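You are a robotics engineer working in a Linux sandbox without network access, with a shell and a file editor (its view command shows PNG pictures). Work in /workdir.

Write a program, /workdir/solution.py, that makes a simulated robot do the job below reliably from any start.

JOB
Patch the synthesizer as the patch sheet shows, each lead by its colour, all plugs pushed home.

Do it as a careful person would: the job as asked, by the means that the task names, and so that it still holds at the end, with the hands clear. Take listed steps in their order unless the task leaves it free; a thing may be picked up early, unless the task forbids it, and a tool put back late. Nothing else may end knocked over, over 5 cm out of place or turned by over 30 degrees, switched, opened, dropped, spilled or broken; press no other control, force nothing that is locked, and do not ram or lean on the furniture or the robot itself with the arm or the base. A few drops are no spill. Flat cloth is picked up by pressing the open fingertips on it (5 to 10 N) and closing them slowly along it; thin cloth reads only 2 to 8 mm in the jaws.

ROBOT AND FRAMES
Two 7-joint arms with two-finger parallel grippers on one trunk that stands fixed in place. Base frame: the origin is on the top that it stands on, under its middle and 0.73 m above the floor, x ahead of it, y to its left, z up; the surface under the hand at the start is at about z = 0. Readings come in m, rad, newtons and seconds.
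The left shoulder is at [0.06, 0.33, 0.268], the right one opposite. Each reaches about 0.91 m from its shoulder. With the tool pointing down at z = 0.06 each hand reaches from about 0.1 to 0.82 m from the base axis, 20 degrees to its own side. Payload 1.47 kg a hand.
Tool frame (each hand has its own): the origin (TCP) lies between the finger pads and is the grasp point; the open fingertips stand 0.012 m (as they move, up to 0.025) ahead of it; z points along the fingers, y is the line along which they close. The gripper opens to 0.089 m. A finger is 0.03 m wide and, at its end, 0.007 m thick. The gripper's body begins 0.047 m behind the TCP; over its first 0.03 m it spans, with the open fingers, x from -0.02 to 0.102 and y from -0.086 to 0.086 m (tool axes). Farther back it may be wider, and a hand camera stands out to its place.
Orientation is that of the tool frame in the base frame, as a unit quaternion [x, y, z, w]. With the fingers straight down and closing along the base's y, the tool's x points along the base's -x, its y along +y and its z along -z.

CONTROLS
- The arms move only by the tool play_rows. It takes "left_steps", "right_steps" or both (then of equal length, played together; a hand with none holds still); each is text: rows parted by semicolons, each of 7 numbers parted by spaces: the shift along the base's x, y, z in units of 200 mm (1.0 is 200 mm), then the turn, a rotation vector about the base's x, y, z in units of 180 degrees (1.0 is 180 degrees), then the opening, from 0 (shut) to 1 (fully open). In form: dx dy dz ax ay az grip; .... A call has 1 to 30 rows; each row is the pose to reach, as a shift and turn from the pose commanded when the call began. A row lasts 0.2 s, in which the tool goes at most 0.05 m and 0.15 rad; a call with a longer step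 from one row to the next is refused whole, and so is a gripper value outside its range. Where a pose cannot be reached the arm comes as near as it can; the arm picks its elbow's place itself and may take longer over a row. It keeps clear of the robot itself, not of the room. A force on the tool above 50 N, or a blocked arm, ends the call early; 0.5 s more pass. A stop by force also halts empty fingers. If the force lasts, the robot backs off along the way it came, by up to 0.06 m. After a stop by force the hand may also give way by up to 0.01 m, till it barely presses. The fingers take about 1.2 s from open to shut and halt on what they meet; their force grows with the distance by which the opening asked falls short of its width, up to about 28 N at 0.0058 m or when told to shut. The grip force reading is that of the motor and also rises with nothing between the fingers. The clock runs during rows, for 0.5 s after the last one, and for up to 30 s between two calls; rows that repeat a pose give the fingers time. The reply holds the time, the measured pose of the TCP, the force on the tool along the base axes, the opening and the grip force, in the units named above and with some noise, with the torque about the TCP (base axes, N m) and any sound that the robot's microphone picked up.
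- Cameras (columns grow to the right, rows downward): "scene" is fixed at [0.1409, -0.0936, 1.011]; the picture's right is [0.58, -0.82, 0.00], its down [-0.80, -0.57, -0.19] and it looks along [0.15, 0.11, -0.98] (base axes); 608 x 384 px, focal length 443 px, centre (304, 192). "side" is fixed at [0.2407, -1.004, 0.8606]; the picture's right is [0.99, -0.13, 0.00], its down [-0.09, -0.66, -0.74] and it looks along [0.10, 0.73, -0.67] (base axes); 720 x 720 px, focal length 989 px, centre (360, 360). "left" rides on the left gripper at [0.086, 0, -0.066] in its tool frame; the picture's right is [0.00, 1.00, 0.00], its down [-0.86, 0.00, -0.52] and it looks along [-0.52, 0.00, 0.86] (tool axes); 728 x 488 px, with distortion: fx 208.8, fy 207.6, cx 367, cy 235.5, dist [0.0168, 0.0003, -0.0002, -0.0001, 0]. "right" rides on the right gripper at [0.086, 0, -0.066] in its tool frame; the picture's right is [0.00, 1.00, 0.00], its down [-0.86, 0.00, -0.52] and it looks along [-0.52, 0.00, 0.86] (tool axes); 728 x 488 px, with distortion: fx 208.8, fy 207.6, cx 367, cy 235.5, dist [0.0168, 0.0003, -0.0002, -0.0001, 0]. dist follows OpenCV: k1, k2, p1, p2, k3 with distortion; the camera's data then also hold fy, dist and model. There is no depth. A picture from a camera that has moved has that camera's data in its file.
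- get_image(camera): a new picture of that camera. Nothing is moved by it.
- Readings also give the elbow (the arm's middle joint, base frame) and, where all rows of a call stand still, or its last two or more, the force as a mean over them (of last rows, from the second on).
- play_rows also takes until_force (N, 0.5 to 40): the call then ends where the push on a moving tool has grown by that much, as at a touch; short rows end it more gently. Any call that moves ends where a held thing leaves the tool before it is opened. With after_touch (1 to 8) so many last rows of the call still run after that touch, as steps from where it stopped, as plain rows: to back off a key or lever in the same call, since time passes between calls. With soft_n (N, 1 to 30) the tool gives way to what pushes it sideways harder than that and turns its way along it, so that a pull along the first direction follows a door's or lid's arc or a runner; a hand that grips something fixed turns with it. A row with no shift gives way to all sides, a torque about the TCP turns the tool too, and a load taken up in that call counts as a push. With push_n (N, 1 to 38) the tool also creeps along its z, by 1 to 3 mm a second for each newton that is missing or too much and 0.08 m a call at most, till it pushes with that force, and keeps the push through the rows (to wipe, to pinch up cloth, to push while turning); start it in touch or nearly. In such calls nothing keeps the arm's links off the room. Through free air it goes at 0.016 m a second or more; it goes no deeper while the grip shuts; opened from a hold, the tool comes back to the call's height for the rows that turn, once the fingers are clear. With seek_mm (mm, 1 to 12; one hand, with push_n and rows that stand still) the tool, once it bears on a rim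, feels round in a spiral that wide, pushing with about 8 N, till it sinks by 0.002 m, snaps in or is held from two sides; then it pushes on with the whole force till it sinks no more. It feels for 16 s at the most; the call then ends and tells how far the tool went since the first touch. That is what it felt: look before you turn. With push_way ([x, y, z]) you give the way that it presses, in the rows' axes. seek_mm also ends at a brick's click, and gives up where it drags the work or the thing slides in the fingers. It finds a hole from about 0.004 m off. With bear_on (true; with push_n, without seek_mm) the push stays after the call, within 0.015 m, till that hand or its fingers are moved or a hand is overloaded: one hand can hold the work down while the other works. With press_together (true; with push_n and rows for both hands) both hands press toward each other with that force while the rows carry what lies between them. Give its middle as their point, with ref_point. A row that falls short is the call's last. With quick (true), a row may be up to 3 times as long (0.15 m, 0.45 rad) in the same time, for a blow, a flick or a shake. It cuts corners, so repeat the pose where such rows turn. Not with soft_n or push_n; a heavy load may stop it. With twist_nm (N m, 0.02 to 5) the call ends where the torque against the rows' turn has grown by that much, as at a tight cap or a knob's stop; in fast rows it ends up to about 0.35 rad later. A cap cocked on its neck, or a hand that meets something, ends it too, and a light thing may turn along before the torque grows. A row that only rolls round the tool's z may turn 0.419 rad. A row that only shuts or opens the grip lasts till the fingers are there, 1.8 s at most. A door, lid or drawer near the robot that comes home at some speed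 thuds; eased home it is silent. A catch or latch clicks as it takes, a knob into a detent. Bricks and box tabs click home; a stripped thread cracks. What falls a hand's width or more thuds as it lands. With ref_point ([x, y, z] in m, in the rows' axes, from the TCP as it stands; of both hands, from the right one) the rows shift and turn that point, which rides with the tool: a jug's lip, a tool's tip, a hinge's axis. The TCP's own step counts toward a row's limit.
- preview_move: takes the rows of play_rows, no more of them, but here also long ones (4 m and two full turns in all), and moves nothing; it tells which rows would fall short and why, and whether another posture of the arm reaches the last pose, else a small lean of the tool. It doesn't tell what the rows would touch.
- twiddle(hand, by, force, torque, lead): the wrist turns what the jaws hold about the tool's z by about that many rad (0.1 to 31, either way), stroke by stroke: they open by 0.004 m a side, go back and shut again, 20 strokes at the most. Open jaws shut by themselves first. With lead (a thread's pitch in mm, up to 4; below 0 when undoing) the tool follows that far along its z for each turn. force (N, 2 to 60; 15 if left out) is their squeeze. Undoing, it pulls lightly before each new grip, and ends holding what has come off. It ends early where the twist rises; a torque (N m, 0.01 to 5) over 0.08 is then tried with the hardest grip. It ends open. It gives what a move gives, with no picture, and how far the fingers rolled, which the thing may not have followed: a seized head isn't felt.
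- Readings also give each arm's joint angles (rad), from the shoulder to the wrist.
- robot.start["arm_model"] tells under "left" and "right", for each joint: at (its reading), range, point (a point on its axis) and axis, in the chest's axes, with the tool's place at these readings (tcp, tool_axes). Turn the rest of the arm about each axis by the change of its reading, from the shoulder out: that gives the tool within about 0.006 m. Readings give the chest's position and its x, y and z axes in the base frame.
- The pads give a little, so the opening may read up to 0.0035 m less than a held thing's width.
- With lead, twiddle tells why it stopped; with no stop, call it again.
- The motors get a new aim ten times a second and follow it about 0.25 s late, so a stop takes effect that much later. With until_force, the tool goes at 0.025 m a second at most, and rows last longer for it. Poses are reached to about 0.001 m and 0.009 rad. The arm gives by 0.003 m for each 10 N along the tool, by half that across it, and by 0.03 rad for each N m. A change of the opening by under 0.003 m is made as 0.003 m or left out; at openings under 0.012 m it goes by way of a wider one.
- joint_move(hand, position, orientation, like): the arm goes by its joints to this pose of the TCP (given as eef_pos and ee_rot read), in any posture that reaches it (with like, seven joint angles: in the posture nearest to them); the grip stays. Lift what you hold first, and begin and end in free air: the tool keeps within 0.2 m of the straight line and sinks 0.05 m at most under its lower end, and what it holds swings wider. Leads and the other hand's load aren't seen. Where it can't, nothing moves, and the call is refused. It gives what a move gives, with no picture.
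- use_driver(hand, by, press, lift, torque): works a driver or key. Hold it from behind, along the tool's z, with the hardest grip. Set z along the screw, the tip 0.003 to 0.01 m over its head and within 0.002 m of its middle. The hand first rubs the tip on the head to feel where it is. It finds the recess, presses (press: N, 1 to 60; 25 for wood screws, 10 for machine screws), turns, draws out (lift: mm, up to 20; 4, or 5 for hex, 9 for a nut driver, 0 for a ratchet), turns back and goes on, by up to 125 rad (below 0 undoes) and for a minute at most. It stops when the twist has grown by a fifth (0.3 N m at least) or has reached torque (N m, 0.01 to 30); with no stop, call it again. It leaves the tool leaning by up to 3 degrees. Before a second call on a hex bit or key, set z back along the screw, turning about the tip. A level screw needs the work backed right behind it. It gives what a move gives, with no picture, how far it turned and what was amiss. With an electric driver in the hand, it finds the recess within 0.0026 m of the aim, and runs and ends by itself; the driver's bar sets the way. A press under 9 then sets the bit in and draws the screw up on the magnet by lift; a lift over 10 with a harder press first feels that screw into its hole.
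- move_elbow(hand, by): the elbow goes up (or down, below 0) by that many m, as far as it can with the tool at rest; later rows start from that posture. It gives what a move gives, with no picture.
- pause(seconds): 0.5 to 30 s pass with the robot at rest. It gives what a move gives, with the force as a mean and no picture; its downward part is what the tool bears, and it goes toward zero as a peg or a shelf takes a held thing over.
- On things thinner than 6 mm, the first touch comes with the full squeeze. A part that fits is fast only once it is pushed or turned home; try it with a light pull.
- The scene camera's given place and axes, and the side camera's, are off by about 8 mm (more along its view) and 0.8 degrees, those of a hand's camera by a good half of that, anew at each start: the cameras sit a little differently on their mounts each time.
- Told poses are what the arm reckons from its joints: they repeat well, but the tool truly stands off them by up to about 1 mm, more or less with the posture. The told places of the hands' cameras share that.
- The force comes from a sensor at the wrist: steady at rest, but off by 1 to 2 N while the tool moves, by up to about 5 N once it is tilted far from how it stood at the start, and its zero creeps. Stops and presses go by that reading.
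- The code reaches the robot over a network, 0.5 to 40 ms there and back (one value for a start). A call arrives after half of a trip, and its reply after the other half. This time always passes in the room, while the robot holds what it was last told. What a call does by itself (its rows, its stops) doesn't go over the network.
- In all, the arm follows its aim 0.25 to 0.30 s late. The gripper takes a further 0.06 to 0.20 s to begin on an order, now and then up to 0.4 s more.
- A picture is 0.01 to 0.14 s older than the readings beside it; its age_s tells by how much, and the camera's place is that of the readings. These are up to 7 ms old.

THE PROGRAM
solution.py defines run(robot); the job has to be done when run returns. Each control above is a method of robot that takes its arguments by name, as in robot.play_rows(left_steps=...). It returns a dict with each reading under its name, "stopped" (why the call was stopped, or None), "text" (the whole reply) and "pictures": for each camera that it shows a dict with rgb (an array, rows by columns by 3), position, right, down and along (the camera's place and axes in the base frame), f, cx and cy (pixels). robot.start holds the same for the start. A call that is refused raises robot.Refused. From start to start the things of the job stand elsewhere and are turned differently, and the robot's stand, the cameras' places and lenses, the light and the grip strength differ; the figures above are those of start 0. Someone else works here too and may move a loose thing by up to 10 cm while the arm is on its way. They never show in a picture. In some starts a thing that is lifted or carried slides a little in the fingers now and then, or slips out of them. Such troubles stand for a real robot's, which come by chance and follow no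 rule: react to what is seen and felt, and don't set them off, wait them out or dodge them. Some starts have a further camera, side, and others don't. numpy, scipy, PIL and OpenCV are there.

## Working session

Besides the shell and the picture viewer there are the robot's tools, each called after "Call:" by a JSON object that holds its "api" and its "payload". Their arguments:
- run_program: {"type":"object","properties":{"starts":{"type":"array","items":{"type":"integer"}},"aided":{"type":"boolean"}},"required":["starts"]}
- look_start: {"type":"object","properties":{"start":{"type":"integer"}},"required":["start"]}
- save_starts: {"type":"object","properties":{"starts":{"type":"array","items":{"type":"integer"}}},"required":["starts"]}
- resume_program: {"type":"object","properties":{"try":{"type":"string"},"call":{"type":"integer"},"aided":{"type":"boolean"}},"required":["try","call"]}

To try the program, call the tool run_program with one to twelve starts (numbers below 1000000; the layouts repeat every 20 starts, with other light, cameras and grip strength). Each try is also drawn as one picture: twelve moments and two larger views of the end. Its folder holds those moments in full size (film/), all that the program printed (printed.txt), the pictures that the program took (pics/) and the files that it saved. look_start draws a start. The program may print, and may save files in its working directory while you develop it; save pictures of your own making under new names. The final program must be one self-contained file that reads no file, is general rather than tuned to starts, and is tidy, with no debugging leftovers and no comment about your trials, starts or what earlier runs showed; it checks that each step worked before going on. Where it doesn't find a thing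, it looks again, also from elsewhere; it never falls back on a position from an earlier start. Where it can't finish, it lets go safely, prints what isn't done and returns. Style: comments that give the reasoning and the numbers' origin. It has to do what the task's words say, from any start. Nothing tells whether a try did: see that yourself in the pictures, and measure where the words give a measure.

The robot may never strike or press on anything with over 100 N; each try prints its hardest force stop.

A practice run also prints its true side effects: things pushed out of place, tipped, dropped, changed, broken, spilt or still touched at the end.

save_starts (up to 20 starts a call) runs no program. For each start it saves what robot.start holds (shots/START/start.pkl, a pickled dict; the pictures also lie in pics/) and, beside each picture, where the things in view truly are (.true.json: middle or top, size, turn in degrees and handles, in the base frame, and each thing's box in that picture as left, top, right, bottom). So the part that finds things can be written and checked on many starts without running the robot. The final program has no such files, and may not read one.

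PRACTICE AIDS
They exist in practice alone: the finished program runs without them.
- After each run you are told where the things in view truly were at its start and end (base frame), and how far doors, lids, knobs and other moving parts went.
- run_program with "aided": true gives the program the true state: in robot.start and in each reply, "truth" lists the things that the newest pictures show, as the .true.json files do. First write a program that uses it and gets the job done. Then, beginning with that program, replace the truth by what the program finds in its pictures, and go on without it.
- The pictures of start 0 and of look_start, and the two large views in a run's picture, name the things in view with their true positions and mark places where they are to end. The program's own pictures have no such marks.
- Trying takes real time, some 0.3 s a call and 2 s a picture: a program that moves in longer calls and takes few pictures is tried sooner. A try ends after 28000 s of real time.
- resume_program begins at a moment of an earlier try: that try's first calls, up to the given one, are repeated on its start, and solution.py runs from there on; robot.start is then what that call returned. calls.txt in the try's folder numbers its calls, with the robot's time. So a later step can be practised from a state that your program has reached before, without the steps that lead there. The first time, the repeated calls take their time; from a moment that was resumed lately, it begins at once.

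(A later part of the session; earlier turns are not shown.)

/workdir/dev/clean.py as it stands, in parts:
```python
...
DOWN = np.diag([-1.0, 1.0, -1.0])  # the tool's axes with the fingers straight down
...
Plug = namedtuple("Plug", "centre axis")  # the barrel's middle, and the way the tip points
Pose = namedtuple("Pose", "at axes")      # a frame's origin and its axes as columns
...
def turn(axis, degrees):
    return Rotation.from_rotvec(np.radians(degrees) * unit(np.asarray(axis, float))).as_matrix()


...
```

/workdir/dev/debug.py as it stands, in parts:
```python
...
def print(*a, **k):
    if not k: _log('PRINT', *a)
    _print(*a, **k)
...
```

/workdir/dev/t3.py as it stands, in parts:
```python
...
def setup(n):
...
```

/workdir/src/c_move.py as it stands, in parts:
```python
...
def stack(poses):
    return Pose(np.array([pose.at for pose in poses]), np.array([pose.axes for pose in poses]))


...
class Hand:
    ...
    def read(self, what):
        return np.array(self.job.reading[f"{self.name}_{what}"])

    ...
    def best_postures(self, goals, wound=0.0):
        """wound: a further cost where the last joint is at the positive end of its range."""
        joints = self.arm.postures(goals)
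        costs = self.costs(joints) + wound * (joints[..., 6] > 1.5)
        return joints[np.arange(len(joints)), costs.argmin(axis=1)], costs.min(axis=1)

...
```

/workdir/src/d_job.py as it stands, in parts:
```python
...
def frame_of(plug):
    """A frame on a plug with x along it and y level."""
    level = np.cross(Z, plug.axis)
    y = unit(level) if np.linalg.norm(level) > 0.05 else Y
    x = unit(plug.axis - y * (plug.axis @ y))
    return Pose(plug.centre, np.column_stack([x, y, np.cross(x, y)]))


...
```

View /workdir/runs/008_start0/film.png

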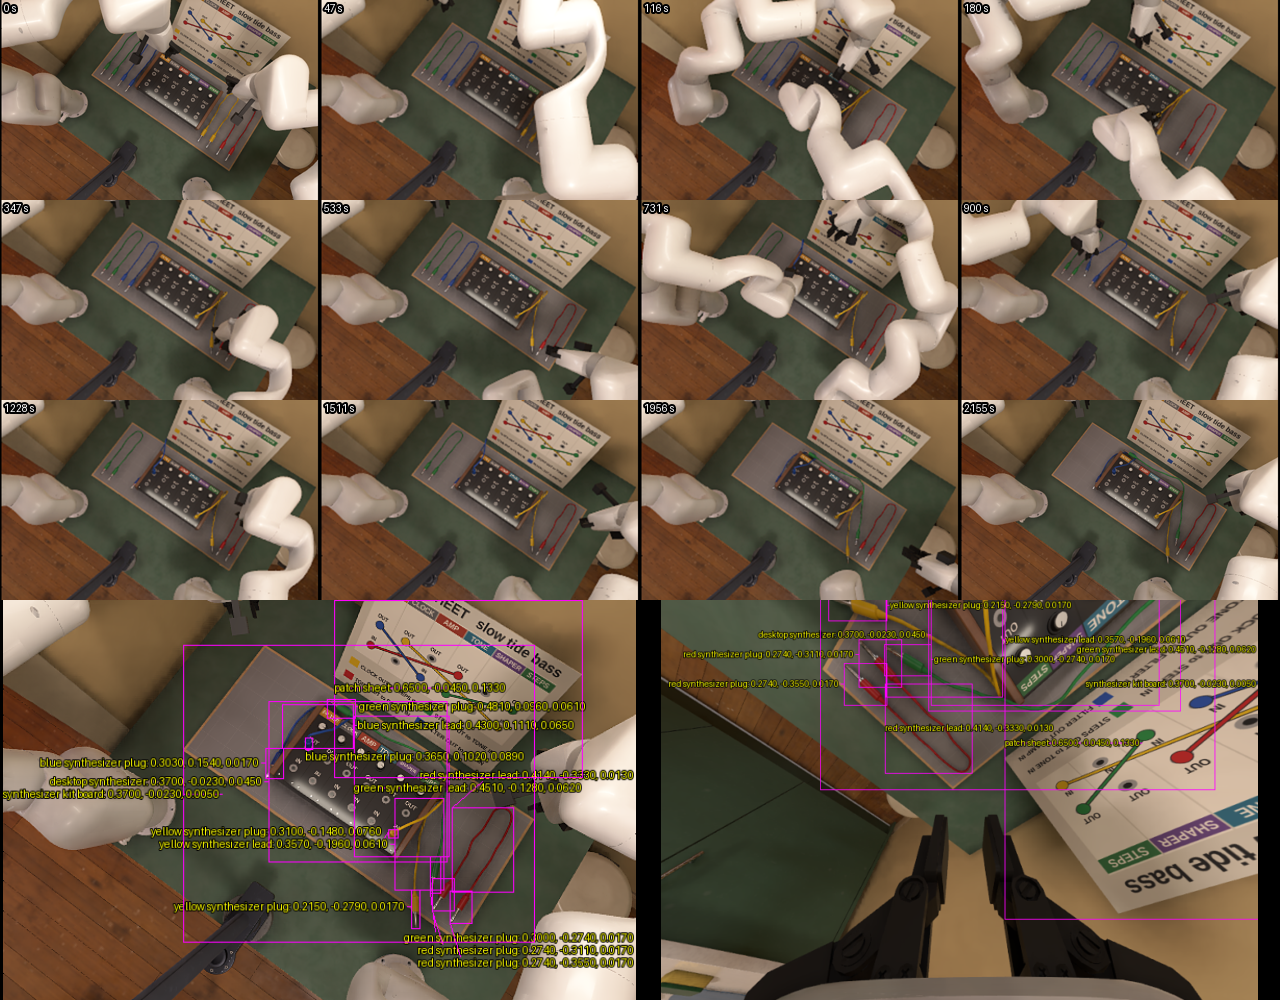

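```bash
cd /workdir; cat dev/t3.py; python3 - <<'E'
import pickle,numpy as np
s=pickle.load(open('shots/0/start.pkl','rb'))
for h in ('left','right'):
    m=s['arm_model'][h]; print(h,np.round(m['range'],2).tolist()); print(np.round(m['point'],3).tolist())
E
grep -n -B3 -A14 "short by" runs/008_start0/log.txt | cut -c1-200 | head -60; grep -n "snap" runs/008_start0/log.txt | cut -c1-250
```

```text
import pickle,json,time,sys
exec(open('dev/clean.py').read())
np.set_printoptions(precision=3,suppress=True,linewidth=200)
class Fake:
    class Refused(Exception): pass
    def __init__(s,n): s.start=pickle.load(open(f'shots/{n}/start.pkl','rb'))
def setup(n):
    job=Job(Fake(n)); T=json.load(open(f'shots/{n}/pics/000_scene.true.json'))['things']; d={t['name']:t for t in T}
    sy=d['desktop synthesizer']; sc=job.scene
    sc.synth=Pose(np.array(sy['centre'][:2]+[0]),turn(Z,sy['yaw']+90)); sh=d['patch sheet']; sc.sheet=Pose(np.array([sh['centre'][0]-0.095,sh['centre'][1],0]),np.eye(3))
    for side in(1,): sc.reach[side]=max(0.465,side*sc.synth.at[1]+0.455)
    for c,ys in dict(green=(.332,.288),blue=(.237,.193),yellow=(-.193,-.237),red=(-.288,-.332)).items():
        sc.loose[c]=[Plug(to_world(sc.synth,(-0.0875,y,0.0165)),sc.synth.axes@-X) for y in ys]
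    job.reading=dict(job.reading)
    for h in job.hands: job.reading[h.name+'_joint angles']=Hand.PARKED; job.reading[h.name+'_gripper_width']=0.03
    return job
def gs(g): return g and 'y%.3f open %.3f cost %.2f held %s %s q %s z %s'%(g.plug.centre[1],g.opening,g.cost,g.held.centre,g.held.axis,g.joints.round(2),g.tool.axes[:,2])
if __name__=='__main__':
  for n in map(int,sys.argv[1:]):
    job=setup(n); sc=job.scene; print('start',n,sc.synth.at,job.left.arm.forward(Hand.PARKED)[0],job.left.costs(Hand.PARKED[None]))
    for c,jack in (('blue',('OUT',0)),('yellow',('IN',5)),('red',('OUT',3)),('green',('IN',3))):
        for p in sc.loose[c]:
            t=time.time(); h=job.hand_for(p.centre); g=plan_final_grip(h,p,jack); print(c,'%.1fs'%(time.time()-t),gs(g))
            if g: print('     ',[(a,round(b,2)) for a,b in np.array(find_headings(h,g.held,jack)[:5]).tolist()])
        if c in('blue','yellow'):
            sc.loose[c]=[min(sc.loose[c],key=lambda p:abs(p.centre[1]-sc.synth.at[1]))]; sc.seated[jack]=c
            t=time.time(); r=job.plan_shift(sc.loose[c],c,jack); print('  shift %.1fs'%(time.time()-t),r and (gs(r[0]),to_frame(sc.synth,r[1].centre),r[1].axis)); sc.loose[c]=[]
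left [[-3.05, 3.05], [-2.02, 2.06], [-3.05, 3.05], [-0.05, 3.16], [-3.05, 3.05], [-1.66, 3.11], [-3.05, 3.05]]
[[0.06, 0.33, 0.0], [0.06, 0.33, 0.0], [0.006, 0.392, 0.281], [0.046, 0.361, 0.296], [0.32, 0.144, 0.318], [0.32, 0.144, 0.318], [0.38, 0.096, 0.221]]
right [[-3.05, 3.05], [-2.02, 2.06], [-3.05, 3.05], [-0.05, 3.16], [-3.05, 3.05], [-1.66, 3.11], [-3.05, 3.05]]
[[0.06, -0.33, 0.0], [0.06, -0.33, 0.0], [0.022, -0.502, 0.234], [0.065, -0.482, 0.256], [0.348, -0.276, 0.284], [0.348, -0.276, 0.284], [0.405, -0.225, 0.187]]
1359-[ 638]     play_ l t962 [0.3631, 0.1008, 0.1475] q [ 0.52 -0.36  0.29  2.77 -0.92  0.5  -1.46]  F [1.2, 0.0, -1.0] w 0.0108  
1360-[ 642]     play_ l t966 [0.3628, 0.1005, 0.1443] q [ 0.5  -0.35  0.3   2.77 -0.95  0.49 -1.43]  F [0.3, 0.4, 1.3] w 0.0092 28 ['stopped in row 17 (left hand): the force on the tool changed by as 
1361-[ 643]     play_ l t968 [0.3636, 0.1011, 0.1433] q [ 0.51 -0.35  0.3   2.77 -0.94  0.49 -1.45]  F [1.1, -0.2, -0.7] w 0.0265  
1362:[ 643] PRINT pushed; short by 0.013964159814102622
1363-[ 644]     play_ l t969 [0.3338, 0.0979, 0.1839] q [ 0.66 -0.53  0.26  2.79 -0.7   0.65 -1.61]  F [1.5, 0.5, -0.7] w 0.0265  
1364-[ 644]     joint l t971 [0.3341, 0.0976, 0.2244] q [ 0.36 -0.71  0.58  2.76 -0.26  0.67 -1.99] dq0.04 F [1.1, 0.2, -0.6] w 0.0265  
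1365-[ 644]      TRUTH [('b', [0.365, 0.102, 0.089], -111.0, 1), ('b', [0.296, 0.154, 0.017], 83.0, 90)]
1366-[ 644] plug_in blue ('IN', 2)
1367-[ 644] find_loose blue
1368-[ 645]     joint r t973 [0.4495, -0.2909, 0.3142] q [ 0.11 -0.3  -0.01  2.1   0.    1.34 -2.3 ] dq0.01 F [0.1, 0.6, -0.5] w 0.0259  
1369-[ 646]     joint l t975 [0.366, 0.3228, 0.2228] q [ 0.07 -0.56 -0.04  2.57 -0.02  1.14 -2.06] dq0.04 F [0.4, 0.2, 0.0] w 0.0265  
1370-[ 646]     view 143 left [0.322 0.249 0.295]
1371-[ 647]     joint l t976 [0.4057, 0.2432, 0.2368] q [ 0.3   0.09  0.06  1.91 -0.16  1.71 -1.17] dq0.07 F [-0.1, 1.6, -0.6] w 0.0265  
1372-[ 648]     joint l t978 [0.4113, 0.2215, 0.2346] q [ 0.36  0.23  0.09  1.77 -0.21  1.84 -0.96] dq0.09 F [0.1, 1.5, -0.9] w 0.0265  
1373-[ 648]     view 144 left [0.445 0.116 0.246]
1374-[ 649]     joint l t981 [0.3971, 0.2361, 0.2303] q [ 0.29 -0.06 -0.    2.08 -0.02  1.53 -0.08] dq0.07 F [0.0, 0.4, -0.2] w 0.0265  
1375-[ 650]     joint l t982 [0.3921, 0.2551, 0.23] q [ 0.06 -0.37  0.05  2.39  0.18  1.22  0.81] dq0.02 F [0.1, 0.1, 0.2] w 0.0265  
1376-[ 651]     joint l t984 [0.3914, 0.2922, 0.2299] q [-0.08 -0.67  0.03  2.7   0.38  0.91  1.69] dq0.02 F [0.2, -0.7, 0.5] w 0.0265  
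379:[ 172]     play_ r t258 [0.3013, -0.1266, 0.0975] q [ 1.09  0.09 -0.01  2.43 -0.6   1.22 -0.46]  F [-2.4, -0.1, 14.7] w 0.0151 24 ['heard: snap']
```

```bash
cd /workdir; sed -n '372,384p;1350,1362p' runs/008_start0/log.txt | cut -c1-260; grep -n "stopped" runs/008_start0/log.txt | cut -c1-230 | head -12
cat > dev/h1.py <<'E'
exec(open('dev/t3.py').read().split("if __name__")[0])
job=setup(0)
for h in job.hands:
    print(h.name)
    for xy in ((0.25,0.2),(0.25,0.0),(0.25,-0.2),(0.36,0.2),(0.36,0),(0.36,-0.2)):
        hs=np.arange(-180,180,30)
        q,c=h.best_postures(stack([Pose(np.array([*xy,0.1]),turn(Z,a)@DOWN) for a in hs]))
        print(xy,' '.join('%d:%.1f/%.1f'%(a,qq[6],cc) for a,qq,cc in zip(hs,q,c)))
E
python3 dev/h1.py
```

```text
[ 161]     joint l t247 [0.4326, -0.0619, 0.2241] q [ 0.64  0.61  0.03  1.21  0.3   1.73 -0.92] dq0.03 F [-0.2, 0.1, 0.6] w 0.0305  
[ 161]     view 50 left [ 0.466 -0.148  0.287]
[ 162]   <- fit_plug 0.1s ([49, 50], 'yellow', 'c[ 0.3086 -0.1465  0.1171] ax[-0.04   0.032 -0.999]', [[0.96, 0.9], [0.85, 0.98]])
[ 162]   <- measure_held 3.9s ('c[ 0.3086 -0.1465  0.1171] ax[-0.04   0.032 -0.999]', 'tip-jack', array([-2.5,  3. , 11.6]), 'heading -68')
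[ 162]      TRUTH [('y', [0.246, -0.194, 0.017], -126.0, 82), ('y', [0.309, -0.148, 0.116], -162.0, 1)]
[ 163]     play_ r t248 [0.3015, -0.1277, 0.1316] q [ 1.1   0.   -0.02  2.41 -0.57  1.31 -0.53]  F [-0.3, 0.5, 0.0] w 0.0151  
[ 166]     play_ r t252 [0.3011, -0.1281, 0.1185] q [ 1.09  0.03 -0.02  2.43 -0.58  1.27 -0.5 ]  F [-0.9, 0.8, 2.3] w 0.0151 6 
[ 172]     play_ r t258 [0.3013, -0.1266, 0.0975] q [ 1.09  0.09 -0.01  2.43 -0.6   1.22 -0.46]  F [-2.4, -0.1, 14.7] w 0.0151 24 ['heard: snap']
[ 173]     play_ r t260 [0.3013, -0.1266, 0.0975] q [ 1.09  0.09 -0.01  2.43 -0.6   1.23 -0.46]  F [-0.5, 0.8, 0.3] w 0.0267  
[ 174]     play_ r t261 [0.2881, -0.0967, 0.1289] q [ 1.12  0.07  0.03  2.34 -0.53  1.34 -0.49]  F [-0.5, 0.7, 0.0] w 0.0267  
[ 174]     joint r t262 [0.2888, -0.0973, 0.2252] q [ 1.11 -0.1   0.05  2.23 -0.5   1.57 -0.61] dq0.06 F [-0.6, 0.4, 0.1] w 0.0267  
[ 174]      TRUTH [('y', [0.246, -0.195, 0.017], -124.0, 82), ('y', [0.309, -0.148, 0.076], -165.0, 0)]
[ 174] plug_in yellow ('OUT', 1)
[ 629]   <- fit_plug 0.1s ([141, 142], 'blue', 'c[0.3652 0.1007 0.1198] ax[ 0.006 -0.015 -1.   ]', [[0.88, 0.66], [0.58, 0.98]])
[ 629]   <- measure_held 1.2s ('c[0.3652 0.1007 0.1198] ax[ 0.006 -0.015 -1.   ]', 'tip-jack', array([ 0.4, -1.5, 14.3]), 'heading 8')
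[ 629]      TRUTH [('b', [0.366, 0.102, 0.116], -119.0, 0), ('b', [0.296, 0.153, 0.017], 83.0, 90)]
[ 630]     play_ l t949 [0.3466, 0.1008, 0.1319] q [ 0.52 -0.35  0.33  2.8  -0.96  0.5  -1.38]  F [1.3, 0.5, -0.9] w 0.0149  
[ 632]     play_ l t953 [0.3468, 0.0994, 0.1197] q [ 0.48 -0.31  0.35  2.8  -1.04  0.47 -1.3 ]  F [1.1, -0.8, 0.0] w 0.0149 6 ['stopped in row 16 (left hand): the force on the tool changed by as much as was asked; the commanded pose now l']
[ 635]     play_ l t957 [0.3465, 0.0991, 0.1131] q [ 0.47 -0.28  0.37  2.79 -1.09  0.47 -1.24]  F [1.1, 0.3, 0.6] w 0.0149 24 ['stopped in row 18 (left hand): the force on the tool changed by as much as was asked; the commanded pose now l']
[ 636]     play_ l t959 [0.3467, 0.0991, 0.1132] q [ 0.47 -0.28  0.37  2.79 -1.08  0.46 -1.25]  F [1.0, 0.2, -0.4] w 0.0267  
[ 636] push_home ('OUT', 0)
[ 637]     play_ l t961 [0.3631, 0.1008, 0.1476] q [ 0.52 -0.36  0.29  2.77 -0.92  0.5  -1.46]  F [0.9, -0.2, -1.0] w 0.0267  
[ 638]     play_ l t962 [0.3631, 0.1008, 0.1475] q [ 0.52 -0.36  0.29  2.77 -0.92  0.5  -1.46]  F [1.2, 0.0, -1.0] w 0.0108  
[ 642]     play_ l t966 [0.3628, 0.1005, 0.1443] q [ 0.5  -0.35  0.3   2.77 -0.95  0.49 -1.43]  F [0.3, 0.4, 1.3] w 0.0092 28 ['stopped in row 17 (left hand): the force on the tool changed by as much as was asked; the commanded pose now l']
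[ 643]     play_ l t968 [0.3636, 0.1011, 0.1433] q [ 0.51 -0.35  0.3   2.77 -0.94  0.49 -1.45]  F [1.1, -0.2, -0.7] w 0.0265  
[ 643] PRINT pushed; short by 0.013964159814102622
120:[  46]     play_ r t98 [0.2965, -0.2605, 0.0357] q [-0.4   0.53  0.56  2.22 -0.08  1.42 -2.85]  F [1.2, -1.4, -0.3] w 0.0297 3 ['stopped in row 10 (right hand): the force on the tool changed by as much as was asked; the comman
139:[  61]     play_ r t114 [0.3026, -0.1304, 0.1274] q [ 0.96 -0.06  0.07  2.47 -0.54  1.22 -0.63]  F [-0.7, 1.1, 0.2] w 0.0151 6 ['stopped in row 8 (right hand): the force on the tool changed by as much as was asked; the command
148:[  66]     play_ r t118 [0.3021, -0.1299, 0.1273] q [ 0.96 -0.05  0.08  2.46 -0.55  1.23 -0.61]  F [-0.4, 0.6, 0.7] w 0.0151 6 ['stopped in row 8 (right hand): the force on the tool changed by as much as was asked; the command
157:[  71]     play_ r t123 [0.3026, -0.1297, 0.1267] q [ 0.96 -0.05  0.09  2.46 -0.55  1.23 -0.6 ]  F [-0.6, 1.0, -0.4] w 0.0151 6 ['stopped in row 8 (right hand): the force on the tool changed by as much as was asked; the comman
166:[  75]     play_ r t128 [0.3018, -0.1304, 0.127] q [ 0.96 -0.04  0.09  2.46 -0.55  1.24 -0.6 ]  F [-0.7, 0.5, 0.4] w 0.0151 6 ['stopped in row 7 (right hand): the force on the tool changed by as much as was asked; the commande
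175:[  80]     play_ r t132 [0.3025, -0.1303, 0.1271] q [ 0.95 -0.04  0.1   2.46 -0.55  1.24 -0.6 ]  F [-0.6, 0.6, 0.6] w 0.0151 6 ['stopped in row 8 (right hand): the force on the tool changed by as much as was asked; the command
242:[  99]     play_ r t170 [0.3236, -0.1588, 0.0967] q [ 0.22  0.09 -0.06  2.44  0.65  1.24 -2.54]  F [0.6, -1.0, 0.4] w 0.03 3 ['stopped in row 9 (right hand): the force on the tool changed by as much as was asked; the commanded
261:[ 113]     play_ r t184 [0.2918, -0.1343, 0.127] q [ 1.2  -0.19  0.02  2.7  -0.88  1.15 -0.65]  F [-0.7, 1.5, 0.6] w 0.0149 6 ['stopped in row 8 (right hand): the force on the tool changed by as much as was asked; the commande
270:[ 118]     play_ r t189 [0.2934, -0.1335, 0.1268] q [ 1.2  -0.18  0.03  2.69 -0.89  1.16 -0.6 ]  F [-0.9, 1.3, 1.1] w 0.0149 6 ['stopped in row 9 (right hand): the force on the tool changed by as much as was asked; the command
279:[ 122]     play_ r t194 [0.2929, -0.1333, 0.1268] q [ 1.19 -0.18  0.04  2.69 -0.89  1.15 -0.61]  F [-0.7, 1.4, 1.2] w 0.0149 6 ['stopped in row 8 (right hand): the force on the tool changed by as much as was asked; the command
288:[ 128]     play_ r t198 [0.2923, -0.1338, 0.1268] q [ 1.19 -0.18  0.04  2.69 -0.88  1.16 -0.63]  F [-1.2, 1.2, 1.4] w 0.0149 6 ['stopped in row 9 (right hand): the force on the tool changed by as much as was asked; the command
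297:[ 133]     play_ r t203 [0.2925, -0.134, 0.1269] q [ 1.18 -0.19  0.04  2.69 -0.88  1.15 -0.62]  F [-1.0, 1.1, 1.0] w 0.0149 6 ['stopped in row 8 (right hand): the force on the tool changed by as much as was asked; the commande
left
(0.25, 0.2) -180:-0.0/0.3 -150:0.5/0.3 -120:1.0/0.3 -90:1.6/0.3 -60:2.1/0.3 -30:2.6/0.3 0:-2.9/0.5 30:-2.6/0.3 60:-2.1/0.3 90:-1.6/0.3 120:-1.1/0.3 150:-0.5/0.3
(0.25, 0.0) -180:1.0/0.0 -150:1.6/0.0 -120:2.1/0.0 -90:2.6/0.0 -60:-3.0/1.7 -30:-2.6/0.0 0:-2.1/0.0 30:-1.6/0.0 60:-1.0/0.0 90:-0.5/0.0 120:0.0/0.0 150:0.5/0.0
(0.25, -0.2) -180:1.2/0.0 -150:1.8/0.0 -120:2.3/0.0 -90:2.8/0.0 -60:-2.8/0.1 -30:-2.4/0.0 0:-1.9/0.0 30:-1.4/0.0 60:-0.9/0.0 90:-0.3/0.0 120:0.2/0.0 150:0.7/0.0
(0.36, 0.2) -180:0.4/0.1 -150:0.9/0.1 -120:1.5/0.1 -90:2.0/0.1 -60:2.5/0.1 -30:2.8/0.2 0:-2.7/0.1 30:-2.2/0.1 60:-1.7/0.1 90:-1.2/0.1 120:-0.6/0.1 150:-0.1/0.1
(0.36, 0) -180:0.8/0.0 -150:1.4/0.0 -120:1.9/0.0 -90:2.4/0.0 -60:2.9/0.1 -30:-2.8/0.0 0:-2.3/0.0 30:-1.8/0.0 60:-1.3/0.0 90:-0.7/0.0 120:-0.2/0.0 150:0.3/0.0
(0.36, -0.2) -180:0.7/inf -150:1.2/inf -120:1.7/inf -90:2.2/inf -60:2.8/inf -30:-3.0/inf 0:-2.5/inf 30:-2.0/inf 60:-1.4/inf 90:-0.9/inf 120:-0.4/inf 150:0.1/inf
right
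(0.25, 0.2) -180:1.2/0.0 -150:0.7/0.0 -120:0.2/0.0 -90:-0.3/0.0 -60:-0.9/0.0 -30:-1.4/0.0 0:-1.9/0.0 30:-2.4/0.0 60:-2.8/0.1 90:2.8/0.0 120:2.3/0.0 150:1.8/0.0
(0.25, 0.0) -180:1.0/0.0 -150:0.5/0.0 -120:0.0/0.0 -90:-0.5/0.0 -60:-1.0/0.0 -30:-1.6/0.0 0:-2.1/0.0 30:-2.6/0.0 60:-3.0/1.7 90:2.6/0.0 120:2.1/0.0 150:1.6/0.0
(0.25, -0.2) -180:-0.0/0.3 -150:-0.5/0.3 -120:-1.1/0.3 -90:-1.6/0.3 -60:-2.1/0.3 -30:-2.6/0.3 0:-2.2/0.4 30:2.6/0.3 60:2.1/0.3 90:1.6/0.3 120:1.0/0.3 150:0.5/0.3
(0.36, 0.2) -180:0.7/inf -150:0.1/inf -120:-0.4/inf -90:-0.9/inf -60:-1.4/inf -30:-2.0/inf 0:-2.5/inf 30:-3.0/inf 60:2.8/inf 90:2.2/inf 120:1.7/inf 150:1.2/inf
(0.36, 0) -180:0.8/0.0 -150:0.3/0.0 -120:-0.2/0.0 -90:-0.7/0.0 -60:-1.3/0.0 -30:-1.8/0.0 0:-2.3/0.0 30:-2.8/0.0 60:2.9/0.1 90:2.4/0.0 120:1.9/0.0 150:1.4/0.0
(0.36, -0.2) -180:0.4/0.0 -150:-0.1/0.0 -120:-0.6/0.0 -90:-1.2/0.0 -60:-1.7/0.0 -30:-2.2/0.0 0:-2.7/0.0 30:2.8/0.2 60:2.5/0.0 90:2.0/0.0 120:1.5/0.0 150:0.9/0.0
```

```bash
cd /workdir; cat > dev/h2.py <<'E'
exec(open('dev/t3.py').read().split("if __name__")[0])
job=setup(0); G,R=job.left,job.right
for h in job.hands: job.reading[h.name+'_joint angles']=np.array([-0.8,-0.5,0,2.1,0,1.34,-2.3])
def tool(P,a,roll,lean,flip,station,cross):
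    fr=frame_of(Plug(P,a))
    axes=fr.axes@turn(X,roll)@turn(Y,180-lean)@turn(Z,180)
    return Pose(P+station*a-axes@cross,axes@turn(Z,180*flip))
for th in (25,35,45,60):
  for az in (45,90,135):
    a=turn(Z,az)@turn(Y,90-th)@X
    out=[]
    for P in ((0.28,0.15,0.25),(0.28,0.05,0.25),(0.28,-0.05,0.25),(0.36,0.15,0.25),(0.36,0.05,0.25),(0.36,-0.05,0.25)):
        P=np.array(P)
        qg,cg=G.best_postures(stack([tool(P,a,0,0,f,0.037,np.array([0,0,0.018])) for f in (1,0)]))
        qr,cr=R.best_postures(stack([tool(P,a,r,90,0,0,np.array([0,0,0.021])) for r in (90,-90)]))
        out.append('G%.1f/%.1f R%.1f/%.1f'%(*cg,*cr))
    print(th,az,' | '.join(out), 'q7',qg[:,6].round(1),qr[:,6].round(1))
E
python3 dev/h2.py
```

```text
25 45 G0.0/0.0 R0.0/0.0 | G0.0/0.0 R0.0/0.0 | G0.0/0.0 R0.0/0.0 | G0.0/0.0 R0.0/0.0 | G0.0/0.0 R0.0/0.0 | G0.0/0.0 R0.0/0.0 q7 [-2.3  0.8] [ 1.5 -1.6]
25 90 G0.0/0.0 R0.0/0.0 | G0.1/0.1 R0.0/0.0 | G0.2/0.2 R0.0/0.0 | G0.0/0.0 R0.0/0.0 | G0.1/0.1 R0.0/0.0 | G0.0/0.0 R0.0/0.0 q7 [-2.3  0.9] [ 0.3 -2.8]
25 135 Ginf/inf R0.0/inf | Ginf/inf R0.0/0.3 | Ginf/inf R0.0/0.0 | Ginf/inf R0.0/0.3 | G0.5/0.5 R0.0/0.1 | G0.1/2.0 R0.0/0.0 q7 [-0.1 -0.3] [-0.4  2.7]
35 45 G0.0/0.0 R0.0/0.0 | G0.0/0.0 R0.0/0.0 | G0.0/0.0 R0.2/0.2 | G0.0/0.0 R0.0/0.0 | G0.0/0.0 R0.0/0.0 | G0.0/0.0 R0.0/0.0 q7 [-2.2  0.9] [ 1.5 -1.7]
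35 90 G0.1/0.1 R0.0/0.0 | G0.1/0.1 R0.0/0.0 | G0.2/0.2 R0.0/0.0 | G0.0/0.0 R0.0/0.0 | G0.1/0.1 R0.0/0.0 | G0.1/0.1 R0.0/0.2 q7 [-2.   1.1] [ 0.1 -2.7]
35 135 Ginf/inf R0.0/0.3 | Ginf/inf R0.0/0.0 | Ginf/inf R0.0/0.0 | Ginf/inf R0.0/0.1 | G0.6/0.6 R0.0/0.0 | G1.0/1.1 R0.0/0.0 q7 [-0.3  2.9] [-0.5  2.6]
45 45 G0.0/0.0 R0.1/0.1 | G0.0/0.0 R0.1/0.1 | G0.0/0.0 R1.7/1.8 | G0.0/0.0 R0.3/0.3 | G0.0/0.0 R0.3/0.3 | G0.0/0.0 R0.2/0.2 q7 [-2.1  1. ] [ 0.7 -2.4]
45 90 G0.1/0.1 R0.0/0.1 | G0.1/0.1 R0.0/0.1 | G0.2/0.2 R0.0/0.1 | G0.0/0.0 R0.0/1.0 | G0.1/0.1 R0.0/0.5 | G0.1/0.1 R0.0/0.2 q7 [-1.8  1.4] [-0.1  2.8]
45 135 Ginf/inf R0.0/0.0 | Ginf/inf R0.0/0.0 | G0.6/0.7 R0.0/0.0 | Ginf/inf R0.0/0.0 | G0.7/0.7 R0.0/0.0 | G0.7/0.7 R0.0/0.0 q7 [-0.7  2.4] [-0.6  2.5]
60 45 G0.1/0.1 R0.1/0.1 | G0.1/0.1 R0.2/0.2 | G0.0/0.0 R4.1/4.1 | G0.0/0.0 R0.3/0.3 | G0.0/0.0 R0.5/0.4 | G0.0/0.0 R0.6/0.9 q7 [-2.   1.2] [ 0.2 -2.9]
60 90 G0.1/0.1 R0.0/0.0 | G0.2/0.2 R0.0/0.0 | G0.2/0.2 R0.0/0.1 | G0.1/0.1 R0.0/0.0 | G0.1/0.1 R0.0/0.0 | G0.1/0.1 R0.0/0.0 q7 [-1.3  1.8] [-0.5  2.7]
60 135 Ginf/inf R0.0/0.0 | Ginf/inf R0.0/0.0 | G0.6/0.6 R0.0/0.0 | G0.3/0.3 R0.0/0.0 | G0.2/0.2 R0.0/0.0 | G0.2/0.3 R0.0/0.0 q7 [-0.1  2.7] [-0.8  2.4]
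```

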